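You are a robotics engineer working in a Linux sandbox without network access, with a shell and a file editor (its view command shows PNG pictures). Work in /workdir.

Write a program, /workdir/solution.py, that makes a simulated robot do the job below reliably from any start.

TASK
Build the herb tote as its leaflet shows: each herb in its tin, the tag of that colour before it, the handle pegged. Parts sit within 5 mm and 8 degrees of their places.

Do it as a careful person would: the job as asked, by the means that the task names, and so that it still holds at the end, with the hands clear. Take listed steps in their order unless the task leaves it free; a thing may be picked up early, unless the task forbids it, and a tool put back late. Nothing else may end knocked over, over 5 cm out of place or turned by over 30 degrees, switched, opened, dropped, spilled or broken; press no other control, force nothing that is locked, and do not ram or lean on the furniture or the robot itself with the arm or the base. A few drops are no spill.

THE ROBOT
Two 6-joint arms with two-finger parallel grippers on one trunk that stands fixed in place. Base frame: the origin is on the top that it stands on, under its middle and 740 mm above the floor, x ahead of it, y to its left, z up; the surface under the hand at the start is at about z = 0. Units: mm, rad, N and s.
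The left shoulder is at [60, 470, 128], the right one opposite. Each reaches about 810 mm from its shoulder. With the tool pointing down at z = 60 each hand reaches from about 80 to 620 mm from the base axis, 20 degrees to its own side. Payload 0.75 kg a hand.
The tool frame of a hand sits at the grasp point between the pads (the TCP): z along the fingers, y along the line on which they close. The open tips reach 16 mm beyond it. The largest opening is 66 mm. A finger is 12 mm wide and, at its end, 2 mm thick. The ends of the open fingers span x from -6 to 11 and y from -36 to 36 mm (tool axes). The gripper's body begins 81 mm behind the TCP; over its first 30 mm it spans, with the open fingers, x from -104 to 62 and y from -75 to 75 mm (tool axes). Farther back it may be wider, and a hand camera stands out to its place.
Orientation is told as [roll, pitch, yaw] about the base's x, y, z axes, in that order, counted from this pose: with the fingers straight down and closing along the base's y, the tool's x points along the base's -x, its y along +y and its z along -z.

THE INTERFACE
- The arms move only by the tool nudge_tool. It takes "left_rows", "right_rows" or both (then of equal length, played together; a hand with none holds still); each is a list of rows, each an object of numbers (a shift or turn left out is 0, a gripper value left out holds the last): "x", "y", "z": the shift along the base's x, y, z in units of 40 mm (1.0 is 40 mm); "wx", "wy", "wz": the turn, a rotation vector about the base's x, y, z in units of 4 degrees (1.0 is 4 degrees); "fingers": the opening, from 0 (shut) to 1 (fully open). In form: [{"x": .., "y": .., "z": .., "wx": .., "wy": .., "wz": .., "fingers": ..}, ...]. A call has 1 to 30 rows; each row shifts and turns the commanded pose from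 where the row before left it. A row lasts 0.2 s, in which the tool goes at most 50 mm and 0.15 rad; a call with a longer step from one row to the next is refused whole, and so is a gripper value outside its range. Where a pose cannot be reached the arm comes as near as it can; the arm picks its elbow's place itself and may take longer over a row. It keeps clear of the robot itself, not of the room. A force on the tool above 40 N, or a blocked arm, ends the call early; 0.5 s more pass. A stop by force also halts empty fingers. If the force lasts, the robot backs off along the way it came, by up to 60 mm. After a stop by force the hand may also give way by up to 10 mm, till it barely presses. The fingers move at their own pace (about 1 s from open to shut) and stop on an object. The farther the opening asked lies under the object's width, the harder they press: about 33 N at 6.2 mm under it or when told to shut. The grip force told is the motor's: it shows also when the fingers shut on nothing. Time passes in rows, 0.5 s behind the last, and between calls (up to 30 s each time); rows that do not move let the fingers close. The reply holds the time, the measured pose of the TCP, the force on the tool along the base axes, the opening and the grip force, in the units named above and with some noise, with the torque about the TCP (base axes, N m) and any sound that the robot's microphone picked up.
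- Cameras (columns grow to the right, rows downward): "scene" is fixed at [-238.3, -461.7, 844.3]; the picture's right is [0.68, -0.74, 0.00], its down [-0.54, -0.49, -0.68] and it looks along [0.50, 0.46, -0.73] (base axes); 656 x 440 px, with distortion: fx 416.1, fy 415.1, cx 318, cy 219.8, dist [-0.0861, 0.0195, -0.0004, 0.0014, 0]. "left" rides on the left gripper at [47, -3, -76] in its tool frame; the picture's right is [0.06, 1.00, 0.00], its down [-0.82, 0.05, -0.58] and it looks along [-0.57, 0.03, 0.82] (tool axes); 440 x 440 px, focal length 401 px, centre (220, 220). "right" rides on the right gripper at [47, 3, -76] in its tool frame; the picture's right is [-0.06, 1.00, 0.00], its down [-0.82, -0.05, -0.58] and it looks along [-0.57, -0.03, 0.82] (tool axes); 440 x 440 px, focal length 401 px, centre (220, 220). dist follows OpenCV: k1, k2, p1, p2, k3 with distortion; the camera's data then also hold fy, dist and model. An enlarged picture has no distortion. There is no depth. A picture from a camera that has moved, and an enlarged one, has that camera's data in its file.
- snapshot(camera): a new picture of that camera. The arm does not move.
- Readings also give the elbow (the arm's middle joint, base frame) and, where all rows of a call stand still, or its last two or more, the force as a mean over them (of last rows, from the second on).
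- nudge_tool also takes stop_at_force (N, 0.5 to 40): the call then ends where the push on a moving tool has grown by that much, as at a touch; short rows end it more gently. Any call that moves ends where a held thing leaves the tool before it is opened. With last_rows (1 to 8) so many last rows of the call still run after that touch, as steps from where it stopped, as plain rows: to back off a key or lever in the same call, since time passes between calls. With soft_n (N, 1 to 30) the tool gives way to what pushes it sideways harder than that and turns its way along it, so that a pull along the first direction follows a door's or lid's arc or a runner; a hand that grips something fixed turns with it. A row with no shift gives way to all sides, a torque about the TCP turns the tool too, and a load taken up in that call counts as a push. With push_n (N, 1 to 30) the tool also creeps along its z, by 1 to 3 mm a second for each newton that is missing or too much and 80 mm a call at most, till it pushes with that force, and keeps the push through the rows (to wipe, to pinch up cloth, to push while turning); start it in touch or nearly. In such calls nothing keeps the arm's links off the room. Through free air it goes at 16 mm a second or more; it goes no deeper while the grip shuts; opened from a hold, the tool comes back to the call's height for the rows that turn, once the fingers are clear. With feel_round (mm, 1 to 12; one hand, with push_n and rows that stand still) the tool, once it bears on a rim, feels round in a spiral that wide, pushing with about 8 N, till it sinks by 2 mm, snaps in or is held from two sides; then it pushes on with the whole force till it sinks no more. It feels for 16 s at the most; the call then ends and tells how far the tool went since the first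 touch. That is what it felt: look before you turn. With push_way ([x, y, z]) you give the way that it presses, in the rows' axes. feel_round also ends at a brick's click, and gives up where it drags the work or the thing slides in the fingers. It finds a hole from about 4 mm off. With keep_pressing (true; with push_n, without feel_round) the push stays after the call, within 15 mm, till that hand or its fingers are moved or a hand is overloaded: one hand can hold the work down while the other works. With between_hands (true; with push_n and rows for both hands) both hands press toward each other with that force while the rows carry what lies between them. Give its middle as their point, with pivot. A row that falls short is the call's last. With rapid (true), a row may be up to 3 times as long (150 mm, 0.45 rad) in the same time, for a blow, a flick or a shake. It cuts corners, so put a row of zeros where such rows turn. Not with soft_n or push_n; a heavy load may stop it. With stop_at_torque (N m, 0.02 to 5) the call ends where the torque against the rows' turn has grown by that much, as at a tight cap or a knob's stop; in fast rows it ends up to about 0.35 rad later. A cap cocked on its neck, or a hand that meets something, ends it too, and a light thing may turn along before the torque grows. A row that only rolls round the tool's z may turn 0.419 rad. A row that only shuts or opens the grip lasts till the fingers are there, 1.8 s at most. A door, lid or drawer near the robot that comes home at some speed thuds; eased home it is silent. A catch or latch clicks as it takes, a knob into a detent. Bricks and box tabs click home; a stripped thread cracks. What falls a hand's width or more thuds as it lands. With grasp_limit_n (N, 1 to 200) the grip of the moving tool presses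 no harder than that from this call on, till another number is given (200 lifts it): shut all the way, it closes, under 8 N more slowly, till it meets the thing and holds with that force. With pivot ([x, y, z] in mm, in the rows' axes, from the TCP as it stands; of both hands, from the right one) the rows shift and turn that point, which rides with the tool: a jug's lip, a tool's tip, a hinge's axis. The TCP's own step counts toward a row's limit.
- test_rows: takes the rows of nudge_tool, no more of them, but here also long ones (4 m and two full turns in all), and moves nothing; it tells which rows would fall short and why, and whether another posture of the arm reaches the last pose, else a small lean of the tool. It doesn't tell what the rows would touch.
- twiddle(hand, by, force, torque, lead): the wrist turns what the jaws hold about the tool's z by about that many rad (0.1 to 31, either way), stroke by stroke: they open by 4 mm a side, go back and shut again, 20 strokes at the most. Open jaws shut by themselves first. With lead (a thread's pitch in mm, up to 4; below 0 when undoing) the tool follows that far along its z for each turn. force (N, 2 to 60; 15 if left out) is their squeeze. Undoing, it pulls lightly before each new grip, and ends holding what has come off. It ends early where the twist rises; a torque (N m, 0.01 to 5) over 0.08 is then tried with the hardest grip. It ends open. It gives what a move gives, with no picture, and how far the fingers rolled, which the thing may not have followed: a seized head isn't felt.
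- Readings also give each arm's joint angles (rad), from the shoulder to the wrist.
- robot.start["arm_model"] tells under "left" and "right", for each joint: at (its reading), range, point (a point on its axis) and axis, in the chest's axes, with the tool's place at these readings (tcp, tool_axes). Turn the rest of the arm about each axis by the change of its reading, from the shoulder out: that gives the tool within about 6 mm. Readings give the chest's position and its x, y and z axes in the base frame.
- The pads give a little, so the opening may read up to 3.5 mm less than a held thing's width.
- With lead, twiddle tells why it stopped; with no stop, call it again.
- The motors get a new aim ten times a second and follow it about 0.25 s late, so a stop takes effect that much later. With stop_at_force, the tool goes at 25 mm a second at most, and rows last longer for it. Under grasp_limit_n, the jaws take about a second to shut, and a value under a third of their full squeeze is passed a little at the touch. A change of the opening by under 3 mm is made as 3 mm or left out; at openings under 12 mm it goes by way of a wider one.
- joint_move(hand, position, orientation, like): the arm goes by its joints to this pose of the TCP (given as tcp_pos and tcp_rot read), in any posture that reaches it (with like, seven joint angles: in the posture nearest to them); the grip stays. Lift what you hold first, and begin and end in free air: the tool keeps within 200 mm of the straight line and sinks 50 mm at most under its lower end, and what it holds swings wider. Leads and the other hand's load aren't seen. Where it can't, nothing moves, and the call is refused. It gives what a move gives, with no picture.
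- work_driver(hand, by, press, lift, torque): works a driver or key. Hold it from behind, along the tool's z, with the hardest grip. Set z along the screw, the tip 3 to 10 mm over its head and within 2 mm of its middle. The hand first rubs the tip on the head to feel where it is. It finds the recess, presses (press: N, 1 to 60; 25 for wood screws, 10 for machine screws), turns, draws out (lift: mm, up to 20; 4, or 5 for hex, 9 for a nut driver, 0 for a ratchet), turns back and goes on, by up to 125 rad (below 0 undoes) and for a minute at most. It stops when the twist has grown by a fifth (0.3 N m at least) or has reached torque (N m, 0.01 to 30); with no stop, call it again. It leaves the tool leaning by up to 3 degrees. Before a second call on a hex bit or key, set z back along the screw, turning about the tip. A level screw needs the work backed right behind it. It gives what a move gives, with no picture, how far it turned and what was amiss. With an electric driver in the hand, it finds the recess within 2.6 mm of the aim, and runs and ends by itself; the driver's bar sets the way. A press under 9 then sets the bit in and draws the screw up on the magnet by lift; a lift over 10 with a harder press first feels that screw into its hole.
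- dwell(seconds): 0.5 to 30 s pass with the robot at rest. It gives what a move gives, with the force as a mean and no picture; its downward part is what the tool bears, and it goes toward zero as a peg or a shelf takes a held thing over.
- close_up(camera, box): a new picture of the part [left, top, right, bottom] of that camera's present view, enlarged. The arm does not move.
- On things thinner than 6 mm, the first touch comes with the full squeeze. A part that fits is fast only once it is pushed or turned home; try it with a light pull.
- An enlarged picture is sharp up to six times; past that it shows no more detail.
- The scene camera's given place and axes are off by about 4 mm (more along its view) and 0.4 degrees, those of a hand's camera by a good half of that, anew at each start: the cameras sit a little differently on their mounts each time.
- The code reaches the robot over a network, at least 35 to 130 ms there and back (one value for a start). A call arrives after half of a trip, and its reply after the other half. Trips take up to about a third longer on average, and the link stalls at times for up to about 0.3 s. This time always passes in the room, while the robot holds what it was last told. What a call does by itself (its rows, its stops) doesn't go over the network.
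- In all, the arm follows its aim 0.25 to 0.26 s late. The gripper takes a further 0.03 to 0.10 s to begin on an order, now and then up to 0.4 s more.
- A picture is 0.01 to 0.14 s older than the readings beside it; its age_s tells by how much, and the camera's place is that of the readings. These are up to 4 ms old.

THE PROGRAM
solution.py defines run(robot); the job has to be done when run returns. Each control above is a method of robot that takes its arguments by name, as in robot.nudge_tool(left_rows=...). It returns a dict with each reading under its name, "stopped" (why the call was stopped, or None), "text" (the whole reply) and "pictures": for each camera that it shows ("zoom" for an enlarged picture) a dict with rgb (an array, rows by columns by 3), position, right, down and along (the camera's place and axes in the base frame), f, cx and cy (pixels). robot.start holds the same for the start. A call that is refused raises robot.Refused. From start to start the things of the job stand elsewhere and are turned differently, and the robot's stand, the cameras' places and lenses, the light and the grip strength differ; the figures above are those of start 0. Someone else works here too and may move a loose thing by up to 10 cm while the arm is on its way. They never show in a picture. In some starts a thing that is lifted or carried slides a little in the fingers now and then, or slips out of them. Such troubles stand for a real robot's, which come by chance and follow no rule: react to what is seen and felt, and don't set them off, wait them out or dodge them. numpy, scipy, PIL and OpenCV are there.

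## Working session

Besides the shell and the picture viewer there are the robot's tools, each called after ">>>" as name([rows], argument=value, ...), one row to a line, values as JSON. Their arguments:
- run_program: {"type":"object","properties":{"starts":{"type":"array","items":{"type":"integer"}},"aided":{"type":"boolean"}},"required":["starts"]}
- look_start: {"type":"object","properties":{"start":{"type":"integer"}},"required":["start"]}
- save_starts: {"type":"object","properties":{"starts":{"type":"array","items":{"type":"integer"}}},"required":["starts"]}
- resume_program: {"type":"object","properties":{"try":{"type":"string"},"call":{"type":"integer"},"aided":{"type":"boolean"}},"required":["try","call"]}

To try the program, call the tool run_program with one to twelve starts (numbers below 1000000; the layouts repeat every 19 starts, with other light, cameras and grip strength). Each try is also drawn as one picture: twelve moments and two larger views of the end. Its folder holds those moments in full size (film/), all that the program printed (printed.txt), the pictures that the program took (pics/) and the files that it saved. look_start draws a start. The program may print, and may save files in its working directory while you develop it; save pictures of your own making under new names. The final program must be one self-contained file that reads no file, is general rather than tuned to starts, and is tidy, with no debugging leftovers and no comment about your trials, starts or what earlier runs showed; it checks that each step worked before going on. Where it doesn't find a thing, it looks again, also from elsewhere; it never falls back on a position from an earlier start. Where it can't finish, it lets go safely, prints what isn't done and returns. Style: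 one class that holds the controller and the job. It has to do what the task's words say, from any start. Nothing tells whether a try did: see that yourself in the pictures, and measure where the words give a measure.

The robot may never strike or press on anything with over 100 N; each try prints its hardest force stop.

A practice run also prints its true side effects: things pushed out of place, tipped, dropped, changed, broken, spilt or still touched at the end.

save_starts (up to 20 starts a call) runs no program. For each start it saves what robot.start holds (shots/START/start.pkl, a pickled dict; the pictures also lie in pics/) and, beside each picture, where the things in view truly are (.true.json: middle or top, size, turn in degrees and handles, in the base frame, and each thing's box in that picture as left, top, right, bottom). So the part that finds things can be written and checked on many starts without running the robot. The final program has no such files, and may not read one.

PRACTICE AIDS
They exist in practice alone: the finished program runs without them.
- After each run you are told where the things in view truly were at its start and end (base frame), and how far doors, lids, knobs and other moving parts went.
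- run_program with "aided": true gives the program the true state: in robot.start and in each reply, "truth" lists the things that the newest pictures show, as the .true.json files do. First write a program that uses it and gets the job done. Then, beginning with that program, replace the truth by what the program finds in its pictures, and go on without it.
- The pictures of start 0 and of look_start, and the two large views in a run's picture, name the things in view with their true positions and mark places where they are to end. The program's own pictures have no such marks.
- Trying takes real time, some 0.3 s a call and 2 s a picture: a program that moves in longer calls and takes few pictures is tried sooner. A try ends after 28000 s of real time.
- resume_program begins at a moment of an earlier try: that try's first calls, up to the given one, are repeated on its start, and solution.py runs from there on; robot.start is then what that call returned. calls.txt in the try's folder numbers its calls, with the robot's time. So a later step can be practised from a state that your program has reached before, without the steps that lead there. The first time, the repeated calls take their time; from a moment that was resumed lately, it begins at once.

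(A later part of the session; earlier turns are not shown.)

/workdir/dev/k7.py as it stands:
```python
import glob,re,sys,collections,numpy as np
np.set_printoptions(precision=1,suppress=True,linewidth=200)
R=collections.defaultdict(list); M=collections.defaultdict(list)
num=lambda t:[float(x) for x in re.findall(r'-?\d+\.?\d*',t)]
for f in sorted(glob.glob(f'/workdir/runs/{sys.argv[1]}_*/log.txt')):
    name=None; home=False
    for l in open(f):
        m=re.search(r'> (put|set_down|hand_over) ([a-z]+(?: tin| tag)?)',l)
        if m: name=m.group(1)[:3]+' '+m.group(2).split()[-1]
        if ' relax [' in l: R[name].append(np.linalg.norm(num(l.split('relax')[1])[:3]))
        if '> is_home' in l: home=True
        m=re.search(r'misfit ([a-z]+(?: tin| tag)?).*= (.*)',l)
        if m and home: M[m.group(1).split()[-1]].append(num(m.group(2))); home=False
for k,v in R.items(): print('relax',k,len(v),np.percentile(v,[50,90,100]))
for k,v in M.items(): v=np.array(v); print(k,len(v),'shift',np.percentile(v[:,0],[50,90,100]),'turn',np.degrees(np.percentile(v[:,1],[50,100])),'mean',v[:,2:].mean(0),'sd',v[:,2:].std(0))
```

>>> run_program(starts=[115,118,121,123,125,128,129,114,120,124,130,132])

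```text
start 115: the program ran to its end; ended at 4304 s after 2226 calls; force stops 0; side effects: none; picture: runs/035_start115/film.png
truly, at the start (base frame, mm): pine tote floor middle [242.0, 52.0, 18.0], turned -86.0 degrees; four-hole tin holder middle [212.0, 418.0, 8.0], turned -92.0 degrees; green end board middle [426.0, 447.0, 115.0], turned -90.0 degrees; pine slat middle [367.0, 50.0, 22.0], turned -95.0 degrees; pink herb tag middle [398.0, 566.0, 9.0], turned -36.0 degrees; green end board middle [426.0, 382.0, 115.0], turned -90.0 degrees; pine slat middle [407.0, 46.0, 22.0], turned -95.0 degrees; chive plug middle [206.0, -302.0, 74.0], turned -89.0 degrees; basil plug middle [462.0, -206.0, 63.0], turned -97.0 degrees; blue herb tin middle [131.0, -106.0, 40.0], turned -167.0 degrees; tote handle middle [447.0, 42.0, 26.0], turned -95.0 degrees; blue herb tag middle [325.0, 536.0, 8.0], turned 172.0 degrees; red wooden peg middle [515.0, 363.0, 20.0], turned -132.0 degrees; purple sage plug middle [415.0, -302.0, 66.0], turned -106.0 degrees; red wooden peg middle [518.0, 323.0, 20.0], turned -107.0 degrees; yellow herb tin middle [206.0, -416.0, 40.0], turned 29.0 degrees
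truly, at the end (base frame, mm): pine tote floor middle [241.0, 54.0, 18.0], turned -86.0 degrees; four-hole tin holder middle [240.0, 54.0, 22.0], turned -86.0 degrees; green end board middle [251.0, -96.0, 124.0], turned -86.0 degrees; pine slat middle [284.0, 57.0, 73.0], turned 94.0 degrees; pink herb tag middle [197.0, 84.0, 89.0], turned -86.0 degrees; green end board middle [232.0, 206.0, 124.0], turned -86.0 degrees; pine slat middle [200.0, 52.0, 73.0], turned 94.0 degrees; chive plug middle [240.0, 23.0, 92.0], turned 138.0 degrees; basil plug middle [234.0, 151.0, 81.0], turned 0.0 degrees; blue herb tin middle [235.0, 151.0, 54.0], turned -150.0 degrees; tote handle middle [242.0, 54.0, 207.0], turned -87.0 degrees; blue herb tag middle [194.0, 147.0, 89.0], turned -86.0 degrees; red wooden peg middle [252.0, -112.0, 212.0], turned -107.0 degrees; purple sage plug middle [237.0, 84.0, 84.0], turned -158.0 degrees; red wooden peg middle [233.0, 221.0, 212.0], turned -104.0 degrees; yellow herb tin middle [242.0, 23.0, 54.0], turned -16.0 degrees
left: [] 2226

start 118: the program ran to its end; ended at 4479 s after 2212 calls; force stops 0; side effects: none; picture: runs/035_start118/film.png
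truly, at the start (base frame, mm): pine tote floor middle [275.0, 57.0, 18.0], turned -84.0 degrees; four-hole tin holder middle [276.0, 425.0, 8.0], turned -90.0 degrees; green end board middle [458.0, 488.0, 115.0], turned -92.0 degrees; pine slat middle [395.0, 87.0, 22.0], turned -98.0 degrees; pink herb tag middle [288.0, 381.0, 15.0], turned -136.0 degrees; green end board middle [457.0, 423.0, 115.0], turned -92.0 degrees; pine slat middle [435.0, 81.0, 22.0], turned -98.0 degrees; chive plug middle [452.0, -319.0, 74.0], turned -93.0 degrees; basil plug middle [379.0, -396.0, 63.0], turned 125.0 degrees; blue herb tin middle [121.0, 27.0, 40.0], turned -95.0 degrees; tote handle middle [471.0, 21.0, 26.0], turned 87.0 degrees; blue herb tag middle [605.0, 435.0, 9.0], turned -121.0 degrees; red wooden peg middle [545.0, 536.0, 20.0], turned -160.0 degrees; purple sage plug middle [335.0, -161.0, 66.0], turned -176.0 degrees; red wooden peg middle [193.0, 282.0, 20.0], turned 23.0 degrees; yellow herb tin middle [86.0, -152.0, 40.0], turned -25.0 degrees
truly, at the end (base frame, mm): pine tote floor middle [276.0, 58.0, 18.0], turned -84.0 degrees; four-hole tin holder middle [276.0, 57.0, 22.0], turned -84.0 degrees; green end board middle [261.0, 209.0, 124.0], turned -84.0 degrees; pine slat middle [318.0, 63.0, 73.0], turned -84.0 degrees; pink herb tag middle [230.0, 87.0, 89.0], turned -84.0 degrees; green end board middle [291.0, -92.0, 124.0], turned -84.0 degrees; pine slat middle [234.0, 54.0, 73.0], turned -84.0 degrees; chive plug middle [276.0, 24.0, 92.0], turned -139.0 degrees; basil plug middle [265.0, 154.0, 81.0], turned -132.0 degrees; blue herb tin middle [265.0, 153.0, 54.0], turned 153.0 degrees; tote handle middle [276.0, 56.0, 207.0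], turned 96.0 degrees; blue herb tag middle [225.0, 149.0, 89.0], turned -84.0 degrees; red wooden peg middle [260.0, 223.0, 212.0], turned -154.0 degrees; purple sage plug middle [272.0, 88.0, 84.0], turned 163.0 degrees; red wooden peg middle [292.0, -110.0, 212.0], turned 80.0 degrees; yellow herb tin middle [278.0, 25.0, 54.0], turned 103.0 degrees
left: [] 2212

start 121: the program ran to its end; ended at 4284 s after 2134 calls; force stops 0; side effects: none; picture: runs/035_start121/film.png
truly, at the start (base frame, mm): pine tote floor middle [308.0, 4.0, 18.0], turned -87.0 degrees; four-hole tin holder middle [275.0, 326.0, 8.0], turned -87.0 degrees; green end board middle [458.0, 402.0, 115.0], turned -84.0 degrees; pine slat middle [404.0, -6.0, 22.0], turned -90.0 degrees; pink herb tag middle [208.0, 362.0, 8.0], turned -94.0 degrees; green end board middle [465.0, 337.0, 115.0], turned -84.0 degrees; pine slat middle [444.0, -6.0, 22.0], turned -90.0 degrees; chive plug middle [468.0, -242.0, 74.0], turned -148.0 degrees; basil plug middle [167.0, -333.0, 63.0], turned -25.0 degrees; blue herb tin middle [288.0, -459.0, 40.0], turned 127.0 degrees; tote handle middle [484.0, -6.0, 26.0], turned -90.0 degrees; blue herb tag middle [140.0, 234.0, 9.0], turned 133.0 degrees; red wooden peg middle [480.0, 482.0, 20.0], turned -84.0 degrees; yellow herb tin middle [342.0, -219.0, 40.0], turned 98.0 degrees; pink herb tin middle [440.0, -337.0, 40.0], turned -117.0 degrees; yellow herb tag middle [603.0, 287.0, 9.0], turned -25.0 degrees
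truly, at the end (base frame, mm): pine tote floor middle [309.0, 7.0, 18.0], turned -87.0 degrees; four-hole tin holder middle [309.0, 6.0, 22.0], turned 94.0 degrees; green end board middle [318.0, -144.0, 124.0], turned -87.0 degrees; pine slat middle [352.0, 9.0, 73.0], turned -87.0 degrees; pink herb tag middle [264.0, 37.0, 89.0], turned -87.0 degrees; green end board middle [301.0, 158.0, 124.0], turned -87.0 degrees; pine slat middle [266.0, 5.0, 73.0], turned -87.0 degrees; chive plug middle [311.0, -27.0, 92.0], turned 156.0 degrees; basil plug middle [301.0, 104.0, 81.0], turned 77.0 degrees; blue herb tin middle [302.0, 103.0, 54.0], turned 74.0 degrees; tote handle middle [309.0, 5.0, 207.0], turned -86.0 degrees; blue herb tag middle [261.0, 100.0, 89.0], turned -87.0 degrees; red wooden peg middle [299.0, 172.0, 212.0], turned -72.0 degrees; purple sage plug middle [307.0, 37.0, 84.0], turned 59.0 degrees; red wooden peg middle [320.0, -161.0, 212.0], turned 17.0 degrees; yellow herb tin middle [311.0, -26.0, 54.0], turned 100.0 degrees
1860 handle it did not come to rest in its place
left: [] 2134

start 123: the program ran to its end; ended at 4143 s after 2094 calls; force stops 0; side effects: none; picture: runs/035_start123/film.png
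truly, at the start (base frame, mm): pine tote floor middle [263.0, 178.0, 18.0], turned -90.0 degrees; four-hole tin holder middle [269.0, 535.0, 8.0], turned -90.0 degrees; green end board middle [472.0, 637.0, 115.0], turned -93.0 degrees; pine slat middle [404.0, 195.0, 22.0], turned -87.0 degrees; pink herb tag middle [168.0, 563.0, 9.0], turned 71.0 degrees; green end board middle [468.0, 572.0, 115.0], turned -93.0 degrees; pine slat middle [444.0, 197.0, 22.0], turned -87.0 degrees; chive plug middle [583.0, -67.0, 74.0], turned -82.0 degrees; basil plug middle [115.0, -277.0, 63.0], turned 38.0 degrees; blue herb tin middle [287.0, -132.0, 40.0], turned -115.0 degrees; tote handle middle [520.0, 154.0, 9.0], turned -89.0 degrees; blue herb tag middle [596.0, 630.0, 9.0], turned -63.0 degrees; red wooden peg middle [110.0, 350.0, 20.0], turned 19.0 degrees; purple sage plug middle [522.0, -181.0, 66.0], turned -31.0 degrees; red wooden peg middle [334.0, 693.0, 20.0], turned -176.0 degrees; yellow herb tin middle [408.0, -215.0, 40.0], turned -43.0 degrees
truly, at the end (base frame, mm): pine tote floor middle [262.0, 178.0, 18.0], turned -90.0 degrees; four-hole tin holder middle [262.0, 179.0, 22.0], turned -91.0 degrees; green end board middle [262.0, 27.0, 124.0], turned -90.0 degrees; pine slat middle [305.0, 177.0, 73.0], turned 90.0 degrees; pink herb tag middle [219.0, 210.0, 89.0], turned -90.0 degrees; green end board middle [263.0, 329.0, 124.0], turned -90.0 degrees; pine slat middle [220.0, 178.0, 73.0], turned 90.0 degrees; chive plug middle [261.0, 146.0, 92.0], turned -134.0 degrees; basil plug middle [264.0, 276.0, 81.0], turned 109.0 degrees; blue herb tin middle [264.0, 275.0, 54.0], turned -26.0 degrees; tote handle middle [262.0, 178.0,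 207.0], turned -90.0 degrees; blue herb tag middle [219.0, 274.0, 89.0], turned -90.0 degrees; red wooden peg middle [261.0, 11.0, 212.0], turned -171.0 degrees; purple sage plug middle [263.0, 209.0, 84.0], turned 27.0 degrees; yellow herb tin middle [261.0, 147.0, 54.0], turned 16.0 degrees; pink herb tin middle [263.0, 211.0, 54.0], turned 115.0 degrees
1027 slat 2 it slipped out of the fingers
left: [] 2094

start 125: the program ran to its end; ended at 4611 s after 2251 calls; force stops 0; side effects: none; picture: runs/035_start125/film.png
truly, at the start (base frame, mm): pine tote floor middle [293.0, 47.0, 18.0], turned -91.0 degrees; four-hole tin holder middle [281.0, 404.0, 8.0], turned -92.0 degrees; green end board middle [497.0, 448.0, 115.0], turned -90.0 degrees; pine slat middle [397.0, 73.0, 22.0], turned -90.0 degrees; pink herb tag middle [201.0, 259.0, 9.0], turned -171.0 degrees; green end board middle [497.0, 383.0, 115.0], turned -90.0 degrees; pine slat middle [437.0, 72.0, 22.0], turned -90.0 degrees; chive plug middle [233.0, -334.0, 74.0], turned -95.0 degrees; basil plug middle [365.0, -401.0, 63.0], turned 71.0 degrees; blue herb tin middle [461.0, -263.0, 40.0], turned 177.0 degrees; tote handle middle [477.0, 72.0, 26.0], turned -90.0 degrees; blue herb tag middle [348.0, 556.0, 9.0], turned 72.0 degrees; red wooden peg middle [429.0, 519.0, 20.0], turned 131.0 degrees; purple sage plug middle [337.0, -269.0, 66.0], turned -135.0 degrees; red wooden peg middle [480.0, 532.0, 20.0], turned -178.0 degrees; yellow herb tin middle [192.0, -51.0, 40.0], turned 75.0 degrees
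truly, at the end (base frame, mm): pine tote floor middle [294.0, 48.0, 18.0], turned -91.0 degrees; four-hole tin holder middle [294.0, 49.0, 22.0], turned -91.0 degrees; green end board middle [292.0, -103.0, 124.0], turned -91.0 degrees; pine slat middle [337.0, 48.0, 73.0], turned -91.0 degrees; pink herb tag middle [253.0, 81.0, 89.0], turned -91.0 degrees; green end board middle [296.0, 200.0, 124.0], turned -91.0 degrees; pine slat middle [252.0, 49.0, 73.0], turned -91.0 degrees; chive plug middle [293.0, 17.0, 92.0], turned 127.0 degrees; basil plug middle [296.0, 147.0, 81.0], turned -6.0 degrees; blue herb tin middle [295.0, 145.0, 54.0], turned 145.0 degrees; tote handle middle [294.0, 49.0, 207.0], turned -91.0 degrees; blue herb tag middle [252.0, 144.0, 89.0], turned -91.0 degrees; red wooden peg middle [292.0, -118.0, 212.0], turned 136.0 degrees; purple sage plug middle [294.0, 82.0, 84.0], turned 149.0 degrees; yellow herb tin middle [293.0, 16.0, 54.0], turned 74.0 degrees; pink herb tin middle [294.0, 81.0, 54.0], turned 75.0 degrees
1969 handle it did not come to rest in its place
left: [] 2251

start 128: the program ran to its end; ended at 3808 s after 1914 calls; force stops 0; side effects: none; picture: runs/035_start128/film.png
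truly, at the start (base frame, mm): pine tote floor middle [279.0, 101.0, 18.0], turned -90.0 degrees; four-hole tin holder middle [269.0, 435.0, 8.0], turned -90.0 degrees; green end board middle [468.0, 508.0, 115.0], turned -93.0 degrees; pine slat middle [407.0, 94.0, 22.0], turned -98.0 degrees; pink herb tag middle [322.0, 325.0, 15.0], turned 89.0 degrees; green end board middle [464.0, 443.0, 115.0], turned -93.0 degrees; pine slat middle [447.0, 88.0, 22.0], turned -98.0 degrees; chive plug middle [79.0, -183.0, 74.0], turned -3.0 degrees; basil plug middle [396.0, -289.0, 63.0], turned -136.0 degrees; blue herb tin middle [526.0, -252.0, 40.0], turned 59.0 degrees; tote handle middle [486.0, 82.0, 26.0], turned -98.0 degrees; blue herb tag middle [206.0, 535.0, 10.0], turned -22.0 degrees; red wooden peg middle [473.0, 543.0, 24.0], turned -129.0 degrees; purple sage plug middle [488.0, -152.0, 66.0], turned 63.0 degrees; red wooden peg middle [478.0, 576.0, 20.0], turned 168.0 degrees; yellow herb tin middle [328.0, -144.0, 40.0], turned 2.0 degrees
truly, at the end (base frame, mm): pine tote floor middle [279.0, 103.0, 18.0], turned -90.0 degrees; four-hole tin holder middle [278.0, 102.0, 22.0], turned -90.0 degrees; green end board middle [278.0, 254.0, 124.0], turned -90.0 degrees; pine slat middle [322.0, 103.0, 73.0], turned -90.0 degrees; pink herb tag middle [237.0, 135.0, 89.0], turned -89.0 degrees; green end board middle [280.0, -49.0, 124.0], turned -90.0 degrees; pine slat middle [237.0, 103.0, 73.0], turned -90.0 degrees; chive plug middle [278.0, 68.0, 92.0], turned 129.0 degrees; blue herb tin middle [277.0, 197.0, 54.0], turned 11.0 degrees; tote handle middle [280.0, 102.0, 207.0], turned -90.0 degrees; blue herb tag middle [237.0, 198.0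, 89.0], turned -90.0 degrees; purple sage plug middle [278.0, 134.0, 84.0], turned 28.0 degrees; red wooden peg middle [281.0, -65.0, 212.0], turned 128.0 degrees; yellow herb tin middle [279.0, 69.0, 54.0], turned -37.0 degrees; pink herb tin middle [278.0, 133.0, 54.0], turned -136.0 degrees; yellow herb tag middle [236.0, 72.0, 89.0], turned -90.0 degrees
left: [] 1914

start 129: the program ran to its end; ended at 4434 s after 2176 calls; force stops 0; side effects: none; picture: runs/035_start129/film.png
truly, at the start (base frame, mm): pine tote floor middle [234.0, 50.0, 18.0], turned -90.0 degrees; four-hole tin holder middle [71.0, 223.0, 8.0], turned -118.0 degrees; green end board middle [406.0, 433.0, 115.0], turned -87.0 degrees; pine slat middle [372.0, 38.0, 22.0], turned -92.0 degrees; pink herb tag middle [333.0, 524.0, 9.0], turned -120.0 degrees; green end board middle [410.0, 368.0, 115.0], turned -87.0 degrees; pine slat middle [412.0, 36.0, 22.0], turned -92.0 degrees; chive plug middle [387.0, -213.0, 74.0], turned -148.0 degrees; basil plug middle [395.0, -334.0, 63.0], turned -109.0 degrees; blue herb tin middle [296.0, -439.0, 40.0], turned 11.0 degrees; tote handle middle [455.0, -36.0, 26.0], turned -88.0 degrees; blue herb tag middle [275.0, 382.0, 21.0], turned -132.0 degrees; red wooden peg middle [535.0, 350.0, 20.0], turned -18.0 degrees; purple sage plug middle [143.0, -115.0, 66.0], turned 83.0 degrees; red wooden peg middle [201.0, 287.0, 20.0], turned -143.0 degrees; yellow herb tin middle [32.0, -149.0, 40.0], turned 92.0 degrees
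truly, at the end (base frame, mm): pine tote floor middle [238.0, 50.0, 18.0], turned -89.0 degrees; four-hole tin holder middle [238.0, 49.0, 22.0], turned -89.0 degrees; green end board middle [241.0, -102.0, 124.0], turned -89.0 degrees; pine slat middle [281.0, 51.0, 73.0], turned -89.0 degrees; pink herb tag middle [195.0, 81.0, 89.0], turned -89.0 degrees; green end board middle [235.0, 200.0, 124.0], turned -89.0 degrees; pine slat middle [196.0, 49.0, 73.0], turned -89.0 degrees; chive plug middle [239.0, 17.0, 92.0], turned -133.0 degrees; basil plug middle [235.0, 145.0, 81.0], turned -121.0 degrees; blue herb tin middle [235.0, 145.0, 54.0], turned 163.0 degrees; tote handle middle [239.0, 48.0, 207.0], turned -89.0 degrees; blue herb tag middle [194.0, 145.0, 89.0], turned -89.0 degrees; red wooden peg middle [242.0, -119.0, 212.0], turned 164.0 degrees; purple sage plug middle [238.0, 80.0, 84.0], turned -154.0 degrees; red wooden peg middle [235.0, 215.0, 212.0], turned -81.0 degrees; yellow herb tin middle [239.0, 18.0, 54.0], turned -163.0 degrees
976 slat 2 it sat badly in the fingers
1601 white tag its place was lost from sight
1919 handle it did not come to rest in its place
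left: [] 2176

start 114: the program ran to its end; ended at 4422 s after 2240 calls; force stops 0; side effects: none; picture: runs/035_start114/film.png
truly, at the start (base frame, mm): pine tote floor middle [254.0, 60.0, 18.0], turned -92.0 degrees; four-hole tin holder middle [219.0, 385.0, 8.0], turned -90.0 degrees; green end board middle [443.0, 459.0, 115.0], turned -83.0 degrees; pine slat middle [372.0, 6.0, 22.0], turned -92.0 degrees; pink herb tag middle [344.0, 569.0, 9.0], turned 72.0 degrees; green end board middle [451.0, 395.0, 115.0], turned -83.0 degrees; pine slat middle [412.0, 5.0, 22.0], turned -92.0 degrees; chive plug middle [402.0, -223.0, 74.0], turned -104.0 degrees; basil plug middle [281.0, -380.0, 63.0], turned 11.0 degrees; blue herb tin middle [370.0, -388.0, 40.0], turned -127.0 degrees; tote handle middle [452.0, 3.0, 26.0], turned -92.0 degrees; blue herb tag middle [273.0, 345.0, 15.0], turned 94.0 degrees; red wooden peg middle [554.0, 412.0, 20.0], turned 171.0 degrees; purple sage plug middle [321.0, -272.0, 66.0], turned -7.0 degrees; yellow herb tin middle [601.0, -251.0, 40.0], turned -100.0 degrees; pink herb tin middle [139.0, -169.0, 40.0], turned 171.0 degrees
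truly, at the end (base frame, mm): pine tote floor middle [257.0, 62.0, 18.0], turned -92.0 degrees; four-hole tin holder middle [256.0, 63.0, 22.0], turned -92.0 degrees; green end board middle [252.0, -90.0, 124.0], turned -92.0 degrees; pine slat middle [215.0, 64.0, 73.0], turned 88.0 degrees; pink herb tag middle [216.0, 96.0, 89.0], turned -92.0 degrees; green end board middle [262.0, 214.0, 124.0], turned -92.0 degrees; pine slat middle [300.0, 60.0, 73.0], turned -92.0 degrees; chive plug middle [254.0, 32.0, 92.0], turned -179.0 degrees; basil plug middle [259.0, 161.0, 81.0], turned -84.0 degrees; blue herb tin middle [258.0, 159.0, 54.0], turned 125.0 degrees; tote handle middle [257.0, 59.0, 207.0], turned -92.0 degrees; blue herb tag middle [217.0, 159.0, 89.0], turned -92.0 degrees; purple sage plug middle [255.0, 94.0, 84.0], turned -84.0 degrees; red wooden peg middle [252.0, -108.0, 212.0], turned 100.0 degrees; yellow herb tin middle [255.0, 31.0, 54.0], turned -121.0 degrees; pink herb tin middle [256.0, 95.0, 54.0], turned -85.0 degrees
1630 white tag the fingers met something
left: [] 2240

start 120: the program ran to its end; ended at 4319 s after 2214 calls; force stops 0; side effects: none; picture: runs/035_start120/film.png
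truly, at the start (base frame, mm): pine tote floor middle [292.0, 5.0, 18.0], turned -90.0 degrees; four-hole tin holder middle [269.0, 335.0, 8.0], turned -90.0 degrees; green end board middle [513.0, 409.0, 115.0], turned -94.0 degrees; pine slat middle [390.0, 2.0, 22.0], turned -89.0 degrees; pink herb tag middle [208.0, 331.0, 10.0], turned -37.0 degrees; green end board middle [508.0, 345.0, 115.0], turned -94.0 degrees; pine slat middle [430.0, 2.0, 22.0], turned -89.0 degrees; chive plug middle [404.0, -223.0, 74.0], turned 82.0 degrees; basil plug middle [328.0, -375.0, 63.0], turned -102.0 degrees; blue herb tin middle [475.0, -307.0, 40.0], turned 153.0 degrees; tote handle middle [470.0, 3.0, 26.0], turned -89.0 degrees; blue herb tag middle [203.0, 408.0, 9.0], turned -8.0 degrees; purple sage plug middle [151.0, -73.0, 66.0], turned 89.0 degrees; yellow herb tin middle [211.0, -281.0, 40.0], turned -63.0 degrees; pink herb tin middle [307.0, -239.0, 40.0], turned 105.0 degrees; yellow herb tag middle [371.0, 283.0, 33.0], turned -88.0 degrees
truly, at the end (base frame, mm): pine tote floor middle [292.0, 4.0, 18.0], turned -90.0 degrees; four-hole tin holder middle [293.0, 4.0, 22.0], turned -90.0 degrees; green end board middle [291.0, -147.0, 124.0], turned -90.0 degrees; pine slat middle [334.0, 4.0, 73.0], turned -90.0 degrees; pink herb tag middle [248.0, 37.0, 89.0], turned -90.0 degrees; green end board middle [292.0, 155.0, 124.0], turned -90.0 degrees; pine slat middle [249.0, 4.0, 73.0], turned -90.0 degrees; chive plug middle [294.0, -29.0, 92.0], turned 5.0 degrees; basil plug middle [293.0, 100.0, 81.0], turned -14.0 degrees; blue herb tin middle [293.0, 100.0, 54.0], turned 155.0 degrees; tote handle middle [290.0, 3.0, 207.0], turned -90.0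 degrees; blue herb tag middle [248.0, 99.0, 89.0], turned -90.0 degrees; purple sage plug middle [293.0, 35.0, 84.0], turned 120.0 degrees; red wooden peg middle [290.0, -164.0, 212.0], turned 173.0 degrees; yellow herb tin middle [294.0, -28.0, 54.0], turned 73.0 degrees; pink herb tin middle [292.0, 35.0, 54.0], turned 135.0 degrees
left: [] 2214

start 124: the program ran to its end; ended at 4277 s after 2115 calls; force stops 0; side effects: none; picture: runs/035_start124/film.png
truly, at the start (base frame, mm): pine tote floor middle [284.0, 0.0, 18.0], turned -90.0 degrees; four-hole tin holder middle [272.0, 377.0, 8.0], turned -91.0 degrees; green end board middle [475.0, 411.0, 115.0], turned -87.0 degrees; pine slat middle [409.0, -15.0, 22.0], turned -86.0 degrees; green end board middle [478.0, 346.0, 115.0], turned -87.0 degrees; pine slat middle [449.0, -12.0, 22.0], turned -86.0 degrees; chive plug middle [560.0, -365.0, 74.0], turned -76.0 degrees; basil plug middle [356.0, -457.0, 63.0], turned -123.0 degrees; blue herb tin middle [58.0, -285.0, 40.0], turned 65.0 degrees; tote handle middle [489.0, -10.0, 26.0], turned -86.0 degrees; blue herb tag middle [253.0, 409.0, 12.0], turned 89.0 degrees; red wooden peg middle [612.0, 298.0, 20.0], turned -34.0 degrees; purple sage plug middle [455.0, -238.0, 66.0], turned -173.0 degrees; red wooden peg middle [288.0, 204.0, 20.0], turned -49.0 degrees; yellow herb tin middle [131.0, -92.0, 40.0], turned 150.0 degrees; pink herb tin middle [193.0, -233.0, 40.0], turned 130.0 degrees
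truly, at the end (base frame, mm): pine tote floor middle [284.0, 1.0, 18.0], turned -90.0 degrees; four-hole tin holder middle [284.0, 0.0, 22.0], turned -90.0 degrees; green end board middle [285.0, -150.0, 124.0], turned -90.0 degrees; pine slat middle [326.0, 1.0, 73.0], turned -90.0 degrees; pink herb tag middle [242.0, 31.0, 89.0], turned -90.0 degrees; green end board middle [283.0, 153.0, 124.0], turned -90.0 degrees; pine slat middle [242.0, 1.0, 73.0], turned 90.0 degrees; chive plug middle [282.0, -34.0, 92.0], turned -29.0 degrees; basil plug middle [283.0, 97.0, 81.0], turned -167.0 degrees; blue herb tin middle [284.0, 96.0, 54.0], turned -130.0 degrees; tote handle middle [284.0, 2.0, 207.0], turned -90.0 degrees; blue herb tag middle [242.0, 97.0, 89.0], turned -90.0 degrees; red wooden peg middle [284.0, 169.0, 212.0], turned -64.0 degrees; purple sage plug middle [282.0, 32.0, 84.0], turned 133.0 degrees; red wooden peg middle [284.0, -165.0, 212.0], turned -45.0 degrees; yellow herb tin middle [283.0, -33.0, 54.0], turned 150.0 degrees
1058 slat 2 it sat badly in the fingers
left: [] 2115

start 130: the program ran to its end; ended at 4532 s after 2186 calls; force stops 0; side effects: none; picture: runs/035_start130/film.png
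truly, at the start (base frame, mm): pine tote floor middle [284.0, 200.0, 18.0], turned -90.0 degrees; four-hole tin holder middle [206.0, 558.0, 8.0], turned 102.0 degrees; green end board middle [469.0, 610.0, 115.0], turned -90.0 degrees; pine slat middle [399.0, 200.0, 22.0], turned -90.0 degrees; pink herb tag middle [285.0, 421.0, 9.0], turned 23.0 degrees; green end board middle [469.0, 545.0, 115.0], turned -90.0 degrees; pine slat middle [439.0, 200.0, 22.0], turned -90.0 degrees; chive plug middle [435.0, -237.0, 74.0], turned -166.0 degrees; basil plug middle [542.0, -270.0, 63.0], turned 135.0 degrees; blue herb tin middle [262.0, -38.0, 40.0], turned -149.0 degrees; tote handle middle [479.0, 200.0, 26.0], turned -90.0 degrees; blue herb tag middle [199.0, 231.0, 9.0], turned -128.0 degrees; red wooden peg middle [571.0, 420.0, 20.0], turned 121.0 degrees; purple sage plug middle [150.0, 180.0, 66.0], turned 173.0 degrees; red wooden peg middle [623.0, 401.0, 20.0], turned -74.0 degrees; yellow herb tin middle [511.0, -162.0, 40.0], turned 98.0 degrees
truly, at the end (base frame, mm): pine tote floor middle [283.0, 201.0, 18.0], turned -90.0 degrees; four-hole tin holder middle [283.0, 202.0, 22.0], turned 90.0 degrees; green end board middle [284.0, 50.0, 124.0], turned -90.0 degrees; pine slat middle [326.0, 201.0, 73.0], turned -90.0 degrees; pink herb tag middle [240.0, 234.0, 89.0], turned -90.0 degrees; green end board middle [284.0, 352.0, 124.0], turned -90.0 degrees; pine slat middle [241.0, 201.0, 73.0], turned 90.0 degrees; chive plug middle [283.0, 169.0, 92.0], turned -123.0 degrees; basil plug middle [285.0, 299.0, 81.0], turned 166.0 degrees; blue herb tin middle [284.0, 298.0, 54.0], turned -105.0 degrees; tote handle middle [285.0, 200.0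, 207.0], turned -90.0 degrees; blue herb tag middle [240.0, 298.0, 89.0], turned -90.0 degrees; red wooden peg middle [285.0, 367.0, 212.0], turned 122.0 degrees; purple sage plug middle [284.0, 234.0, 84.0], turned -147.0 degrees; red wooden peg middle [285.0, 33.0, 212.0], turned -86.0 degrees; yellow herb tin middle [283.0, 169.0, 54.0], turned -71.0 degrees
526 yellow tin it has moved
551 white tin the fingers met something
761 basil it has moved
left: [] 2186

start 132: the program ran to its end; ended at 3878 s after 2105 calls; force stops 0; side effects: none; picture: runs/035_start132/film.png
truly, at the start (base frame, mm): pine tote floor middle [197.0, 10.0, 18.0], turned -82.0 degrees; four-hole tin holder middle [243.0, 370.0, 8.0], turned -80.0 degrees; green end board middle [469.0, 410.0, 115.0], turned -90.0 degrees; pine slat middle [395.0, -17.0, 22.0], turned -88.0 degrees; pink herb tag middle [315.0, 435.0, 8.0], turned -57.0 degrees; green end board middle [469.0, 345.0, 115.0], turned -90.0 degrees; pine slat middle [435.0, -16.0, 22.0], turned -88.0 degrees; chive plug middle [503.0, -317.0, 74.0], turned 81.0 degrees; basil plug middle [405.0, -505.0, 63.0], turned -133.0 degrees; blue herb tin middle [323.0, -361.0, 40.0], turned 127.0 degrees; tote handle middle [475.0, -15.0, 26.0], turned -88.0 degrees; blue herb tag middle [439.0, 508.0, 9.0], turned -8.0 degrees; red wooden peg middle [344.0, 101.0, 20.0], turned 31.0 degrees; purple sage plug middle [407.0, -291.0, 66.0], turned 77.0 degrees; red wooden peg middle [561.0, 258.0, 20.0], turned 87.0 degrees; yellow herb tin middle [251.0, -233.0, 40.0], turned -10.0 degrees
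truly, at the end (base frame, mm): pine tote floor middle [196.0, 11.0, 18.0], turned -81.0 degrees; four-hole tin holder middle [195.0, 10.0, 22.0], turned -81.0 degrees; green end board middle [218.0, -139.0, 124.0], turned -81.0 degrees; pine slat middle [238.0, 17.0, 73.0], turned 98.0 degrees; pink herb tag middle [148.0, 36.0, 89.0], turned -81.0 degrees; green end board middle [174.0, 160.0, 124.0], turned -81.0 degrees; pine slat middle [154.0, 4.0, 73.0], turned -81.0 degrees; chive plug middle [198.0, -23.0, 92.0], turned 121.0 degrees; basil plug middle [181.0, 105.0, 81.0], turned 80.0 degrees; blue herb tin middle [182.0, 105.0, 54.0], turned -72.0 degrees; tote handle middle [196.0, 10.0, 207.0], turned -81.0 degrees; blue herb tag middle [140.0, 98.0, 89.0], turned -81.0 degrees; red wooden peg middle [170.0, 175.0, 212.0], turned 115.0 degrees; purple sage plug middle [191.0, 41.0, 84.0], turned 129.0 degrees; red wooden peg middle [221.0, -155.0, 212.0], turned 91.0 degrees; yellow herb tin middle [199.0, -22.0, 54.0], turned 148.0 degrees
1845 handle it did not come to rest in its place
left: [] 2105
```

```bash
cd /workdir; grep -h -c BUG runs/035_*/log.txt | tr '\n' ' '; echo; grep -E "TROUBLE|LOST" runs/035_*/log.txt | sed 's/runs.035_//; s/.log.txt//' | cut -c1-150; echo; grep -h '!!' runs/035_*/log.txt | cut -c12-110 | sed 's/^ *//; s/[0-9.]\+/N/g' | sort | uniq -c | sort -rn | head -20; python3 dev/k7.py 035
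```

```text
0 0 0 0 0 0 0 0 0 0 0 0 
start114:1630  159  TROUBLE white tag the fingers met something
start121:1860  234  TROUBLE handle it did not come to rest in its place
start123:1026  130    LOST slat 2 [446.1 197.5  64.6]
start123:1027  130  TROUBLE slat 2 it slipped out of the fingers
start124:1058  118  TROUBLE slat 2 it sat badly in the fingers
start125:1969  228  TROUBLE handle it did not come to rest in its place
start129: 976  100  TROUBLE slat 2 it sat badly in the fingers
start129:1601  164  TROUBLE white tag its place was lost from sight
start129:1919  198  TROUBLE handle it did not come to rest in its place
start130: 526   82  TROUBLE yellow tin it has moved
start130: 551   83  TROUBLE white tin the fingers met something
start130: 761  110  TROUBLE basil it has moved
start132:1845  186  TROUBLE handle it did not come to rest in its place

      1 !! nudge_tool stopped in row N (left hand): the held thing left the tool; the commanded pose is n
relax put holder 12 [0.5 1.3 1.6]
relax put board 24 [0.8 1.7 1.8]
relax put tin 48 [1.1 1.6 3. ]
relax put basil 12 [1.1 1.5 1.9]
relax put sage 12 [1.2 1.7 2. ]
relax put chives 12 [0.9 1.3 1.7]
relax put parsley 12 [1.  1.5 2. ]
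relax han slat 9 [0.2 0.3 0.4]
relax han tag 44 [0.1 0.6 1. ]
relax put peg 24 [1.  1.5 2.3]
relax set tag 7 [0.2 0.6 0.8]
relax set tin 1 [0.1 0.1 0.1]
relax han tin 1 [0.1 0.1 0.1]
relax set basil 1 [0.2 0.2 0.2]
holder 12 shift [1.1 1.2 1.3] turn [0.  0.6] mean [-0.6 -0.3 -0.1] sd [0.4 0.6 0.2]
board 24 shift [0.7 1.1 1.2] turn [0.6 0.6] mean [-0.2  0.3  0.3] sd [0.4 0.4 0.3]
tin 48 shift [0.8 1.2 1.4] turn [0.6 1.1] mean [ 0.  -0.   0.1] sd [0.6 0.6 0.2]
basil 12 shift [0. 0. 0.] turn [0. 0.] mean [0. 0. 0.] sd [0. 0. 0.]
sage 12 shift [0. 0. 0.] turn [0. 0.] mean [0. 0. 0.] sd [0. 0. 0.]
chives 12 shift [0. 0. 0.] turn [0. 0.] mean [0. 0. 0.] sd [0. 0. 0.]
parsley 12 shift [0. 0. 0.] turn [0. 0.] mean [0. 0. 0.] sd [0. 0. 0.]
slat 24 shift [1.  1.2 1.5] turn [0.  0.6] mean [ 0.1 -0.1  0.7] sd [0.6 0.4 0.2]
tag 96 shift [0.8 1.4 2.5] turn [2. 4.] mean [-0.2 -0.1 -0.1] sd [0.8 0.5 0.2]
handle 41 shift [1.7 2.6 4. ] turn [0.6 1.7] mean [0.4 0.2 1.1] sd [1.4 0.7 0.4]
peg 48 shift [0.5 0.8 1.1] turn [0.6 1.7] mean [ 0.   0.  -0.1] sd [0.3 0.4 0.2]
```

View /workdir/runs/035_start123/film.png

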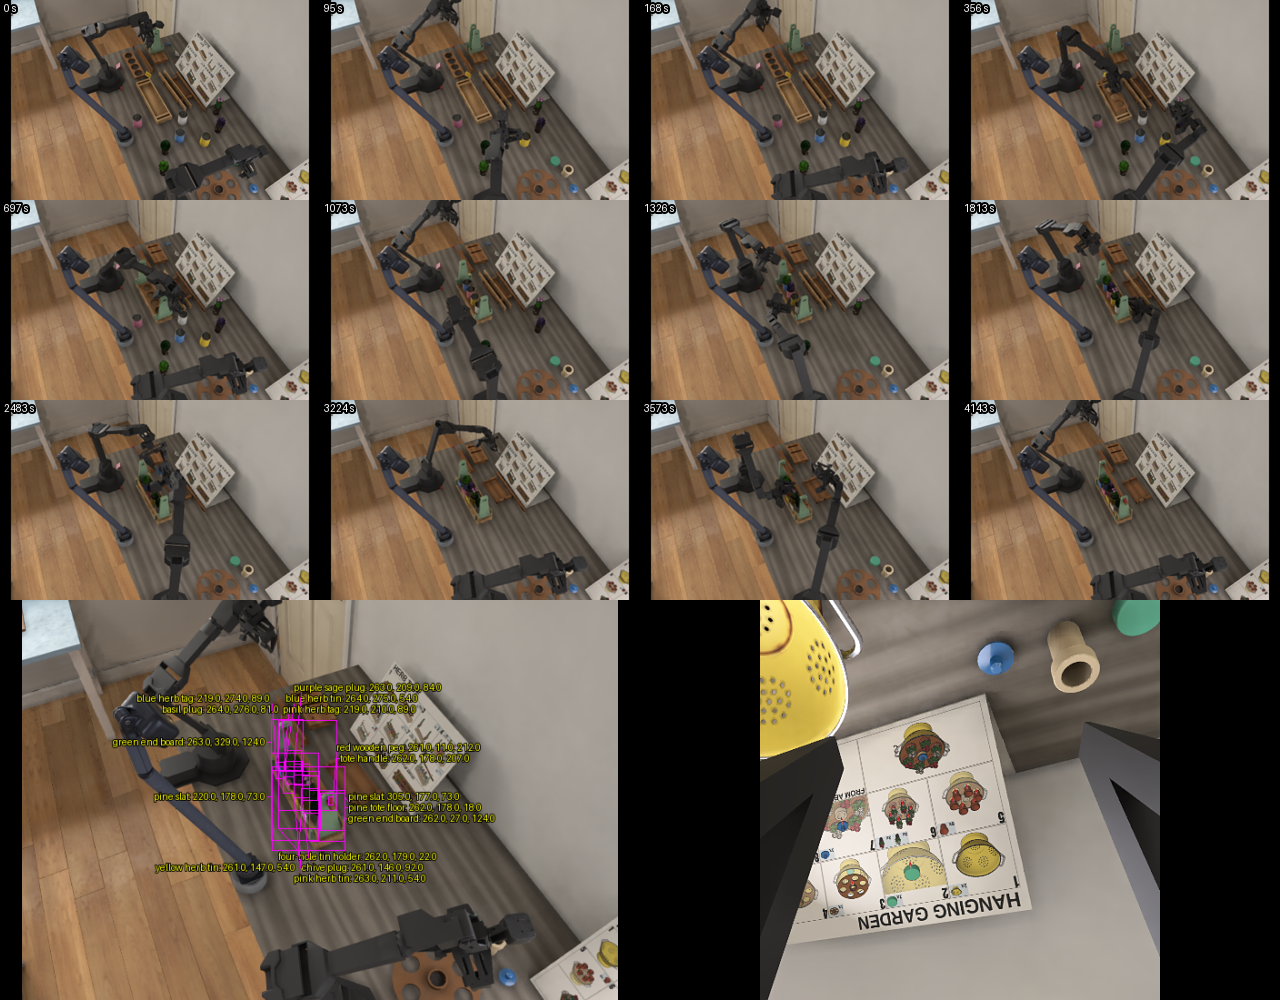

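```bash
cd /workdir; for s in 121 125 129 132; do echo == $s; grep -n -B14 -A3 "TROUBLE handle" runs/035_start$s/log.txt | cut -c1-260; done
```

```text
== 121
985-1829  225    fit#202 slrll [handle s0.56 n636 d[ 0.4  1.9 -0.2  0.5  0.1 -0.2]] [board 1 s0.33 n532 d[ 0.1 -0.4  0.5  0.1 -0.   0. ]] [board 2 s0.62 n301 d[-0.5 -2.1  0.3  1.5 -0.1 -0.2]] [floor s0.58 n1449 d[-0.2 -0.7  0.8  0.   0.2  0. ]]
986-1829  225    > follow_tote #5
987-1829  226     drifts floor 0
988-1829  226    < follow_tote False
989-1829  229    fit#203 slrll [handle s0.55 n635 d[ 0.2 -0.4  0.3 -0.   0.  -0. ]] [board 1 s0.68 n611 d[ 0.4 -0.1 -0.1  0.1  0.   0. ]] [board 2 s0.62 n308 d[-0.1 -0.4 -0.   0.2 -0.   0. ]] [floor s0.55 n1474 d[ 0.  -0.3 -0.6 -0.   0.  -0. ]]
990-1836  229    settle right = 0.94
991-1842  230    fit#204 slrl [handle s0.59 n592 d[-0.4 -0.4 -0.1 -0.1 -0.5 -0. ]] [board 1 s0.65 n407 d[-0.7  2.4 -0.1 -1.7 -0.2 -0. ]] [board 2 s0.59 n221 d[-0.9 -0.5 -0.1  0.4 -0.1  0.1]] [floor s0.63 n902 d[-0.1  0.3 -0.7 -0.1  0.  -0. ]]
992-1851  232    settle right = 0.88
993-1851  232   release handle [-0.5 -0.1  1.7]
994-1852  232   fingers right 34.0 -> 34.0 0.0
995-1853  232  > is_home handle
996-1860  233   fit#205 slrl [handle s0.60 n715 d[ 0.3  0.  -0.8  0.   0.1  0.1]] [board 1 s0.66 n442 d[-0.4  0.8 -0.6 -0.5 -0.1  0.1]] [board 2 s0.62 n255 d[ 0.9  0.3 -0.2 -0.2  0.1  0. ]] [floor s0.63 n778 d[-0.2  0.1 -0.3 -0.  -0.1  0.1]]
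997-1860  234   misfit handle = 1.55 0.01 [-0.6 -0.2  1.4]
998-1860  234  < is_home False
999:1860  234  TROUBLE handle it did not come to rest in its place
1000-1860  234  > locate handle
1001-1866  235   fit#206 slrl [handle s0.63 n738 d[ 1.  -0.4 -0.4 -0.   0.1 -0. ]]
1002-1866  236  misfit handle = 1.27 0.00 [-0.2  0.8  1. ]
== 125
915-1913  218   < thread True
916-1913  218   > shuffle left
917-1922  219    fit#201 slrrr [handle s0.58 n555 d[ 0.1  1.5 -0.4  0.3  0.   0.1]] [board 1 s0.61 n391 d[-1.5 -5.4  1.1  3.1 -0.1 -0.1]] [board 2 s0.63 n483 d[ 0.8  0.3 -0.7 -0.1  0.1 -0.3]] [floor s0.65 n1426 d[-0.8 -0.5  1.1  0.1  0.1  0.3]]
918-1932  220    settle left = 1.14
919-1938  221    fit#202 slrr [handle s0.59 n574 d[-0.1 -0.5  1.4  0.3  0.1 -0.1]] [board 1 s0.59 n289 d[-0.6  3.8  0.6 -1.9 -0.  -0.1]] [board 2 s0.63 n334 d[-0.8  3.2  0.1 -1.5 -0.  -0.2]] [floor s0.58 n631 d[-0.4  2.1  0.3 -0.   0.  -0.1]]
920-1948  223    settle left = 0.72
921-1954  224    fit#203 slrr [handle s0.65 n661 d[-0.2  1.3 -0.8 -0.1  0.3  0.1]] [board 1 s0.59 n349 d[ 0.   0.4 -0.8  0.1 -0.  -0. ]] [board 2 s0.63 n381 d[-0.5 -0.6 -0.5  0.7 -0.   0. ]] [floor s0.66 n526 d[-0.3  0.1 -0.3 -0.  -0.1 -0. ]]
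922-1961  225    settle left = 0.94
923-1961  225   release handle [-0.6 -0.6  1.2]
924-1962  225   fingers left 34.0 -> 33.8 0.1
925-1963  225  > is_home handle
926-1969  226   fit#204 slrl [handle s0.62 n715 d[-0.5  2.8  0.  -0.   0.2 -0.1]] [board 1 s0.64 n313 d[-0.7 -1.1  0.1  0.6 -0.1 -0. ]] [board 2 s0.57 n531 d[-0.5  1.8 -0.3 -1.   0.   0.1]] [floor s0.64 n868 d[-0.6 -0.3 -0.4 -0.  -0.1 -0. ]]
927-1969  228   misfit handle = 3.95 0.01 [-3.7 -0.6  1.4]
928-1969  228  < is_home False
929:1969  228  TROUBLE handle it did not come to rest in its place
930-1969  228  > locate handle
931-1972  228   fit#205 slr [handle s0.61 n691 d[ 0.2  0.5 -0.4 -0.1  0.2  0. ]]
932-1972  229  misfit handle = 4.30 0.01 [-4.2 -0.4  1. ]
== 129
965-1872  190   < thread True
966-1872  190   > shuffle left
967-1877  191    fit#212 slrr [handle s0.66 n725 d[ 0.  -0.4  0.8 -0.5  1.  -0.1]] [board 1 s0.63 n296 d[ 0.4 -0.2 -0.2  0.3 -0.1 -0.1]] [board 2 s0.59 n473 d[-0.3  2.4 -0.6 -1.6 -0.   0.2]] [floor s0.65 n916 d[-0.   0.4  0.4 -0.1 -0.  -0. ]]
968-1884  192    settle left = 0.98
969-1889  193    fit#213 slrr [handle s0.66 n765 d[-0.1  1.  -0.6  0.2  0.9 -0.1]] [board 1 s0.67 n295 d[ 0.4 -3.7 -0.3  2.1  0.  -0.1]] [board 2 s0.62 n437 d[ 0.5 -3.6 -0.2  2.1  0.   0. ]] [floor s0.67 n813 d[ 0.4 -1.1  0.3  0.1 -0.   0. ]]
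970-1896  194    settle left = 0.88
971-1899  195    fit#214 slr [handle s0.66 n544 d[-0.3 -0.7 -0.2 -0.  -0.6 -0. ]] [board 1 s0.69 n175 d[ 0.2 -0.4 -0.   0.3  0.1 -0. ]] [board 2 s0.65 n333 d[ 0.2  0.3 -0.1 -0.1 -0.1  0.1]] [floor s0.65 n799 d[ 0.  -0.2 -0.1  0.1  0.  -0. ]]
972-1906  195    settle left = 0.38
973-1906  195   release handle [0.3 0.2 1.2]
974-1907  195   fingers left 34.0 -> 34.1 0.1
975-1908  195  > is_home handle
976-1919  197   fit#215 slrlll [handle s0.67 n1069 d[-0.1  2.5 -0.1 -0.2 -0.3 -0. ]] [board 1 s0.66 n532 d[ 0.   1.1 -0.3 -0.6  0.  -0. ]] [board 2 s0.64 n789 d[-0.3  0.8  0.4 -0.3  0.2  0. ]] [floor s0.62 n1547 d[-0.3  0.6  0.2 -0.1 -0.1 -0. ]]
977-1919  198   misfit handle = 2.31 0.00 [-2.1  0.1  1. ]
978-1919  198  < is_home False
979:1919  198  TROUBLE handle it did not come to rest in its place
980-1919  198  > locate handle
981-1922  199   fit#216 slr [handle s0.65 n770 d[-0.5  0.3  0.6  0.  -0.3 -0.1]]
982-1922  199  misfit handle = 2.86 0.01 [-2.4 -0.4  1.6]
== 132
925-1807  178   > shuffle left
926-1810  179    fit#196 slr [handle s0.58 n476 d[ 0.1 -0.4 -1.3  0.3 -0.5 -0.6]] [board 1 s0.65 n249 d[ 1.2 -0.1 -0.5  0.1  0.2  0. ]] [board 2 s0.63 n283 d[-1.   4.2  0.1 -2.3 -0.3  0. ]] [floor s0.60 n482 d[-0.5  0.7  0.4 -0.1 -0.  -0.1]]
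927-1810  180    fit#197 slr [handle s0.59 n479 d[-0.1 -1.2  0.5  0.  -0.1  0. ]] [board 1 s0.65 n247 d[-0.   0.1 -0.2 -0.  -0.  -0. ]] [board 2 s0.63 n283 d[-0.2  0.1 -0.  -0.  -0.   0. ]] [floor s0.60 n484 d[-0.2  0.  -0.  -0.  -0.  -0. ]]
928-1820  180    settle left = 1.35
929-1823  181    fit#198 slr [handle s0.60 n479 d[ 0.3 -0.3 -0.4 -0.4 -0.3 -0.1]] [board 1 s0.64 n246 d[ 0.2 -2.2 -0.2  1.1  0.2 -0.1]] [board 2 s0.64 n285 d[ 0.5 -3.3 -0.1  1.8  0.2 -0. ]] [floor s0.63 n598 d[ 0.2 -0.9 -0.2  0.   0.   0. ]]
930-1830  182    settle left = 0.93
931-1833  183    fit#199 slr [handle s0.60 n479 d[ 0.1  0.1 -0.1 -0.4 -0.3  0. ]] [board 1 s0.67 n244 d[ 0.5 -1.7 -0.3  0.8  0.1 -0. ]] [board 2 s0.64 n294 d[ 0.3 -0.3 -0.2  0.2  0.1 -0. ]] [floor s0.60 n575 d[ 0.4 -0.5 -0.2  0.   0.1  0.1]]
932-1840  184    settle left = 0.99
933-1840  184   release handle [0.3 0.6 1.3]
934-1841  184   fingers left 34.0 -> 33.9 0.1
935-1842  184  > is_home handle
936-1845  185   fit#200 slr [handle s0.58 n543 d[-0.6  1.9 -0.5 -0.1 -0.2 -0. ]] [board 1 s0.64 n248 d[-0.5  2.5  0.3 -1.3 -0.2  0.1]] [board 2 s0.63 n352 d[-0.6  0.6  0.2 -0.2  0.   0. ]] [floor s0.61 n498 d[-0.3  0.8  0.3  0.1  0.   0.1]]
937-1845  186   misfit handle = 1.67 0.01 [-1.5  0.6  0.5]
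938-1845  186  < is_home False
939:1845  186  TROUBLE handle it did not come to rest in its place
940-1845  186  > locate handle
941-1848  186   fit#201 slr [handle s0.61 n537 d[-0.8  1.3  0.2  0.1 -0.2  0. ]]
942-1848  186  misfit handle = 2.97 0.01 [-2.9  0.   0.7]
```

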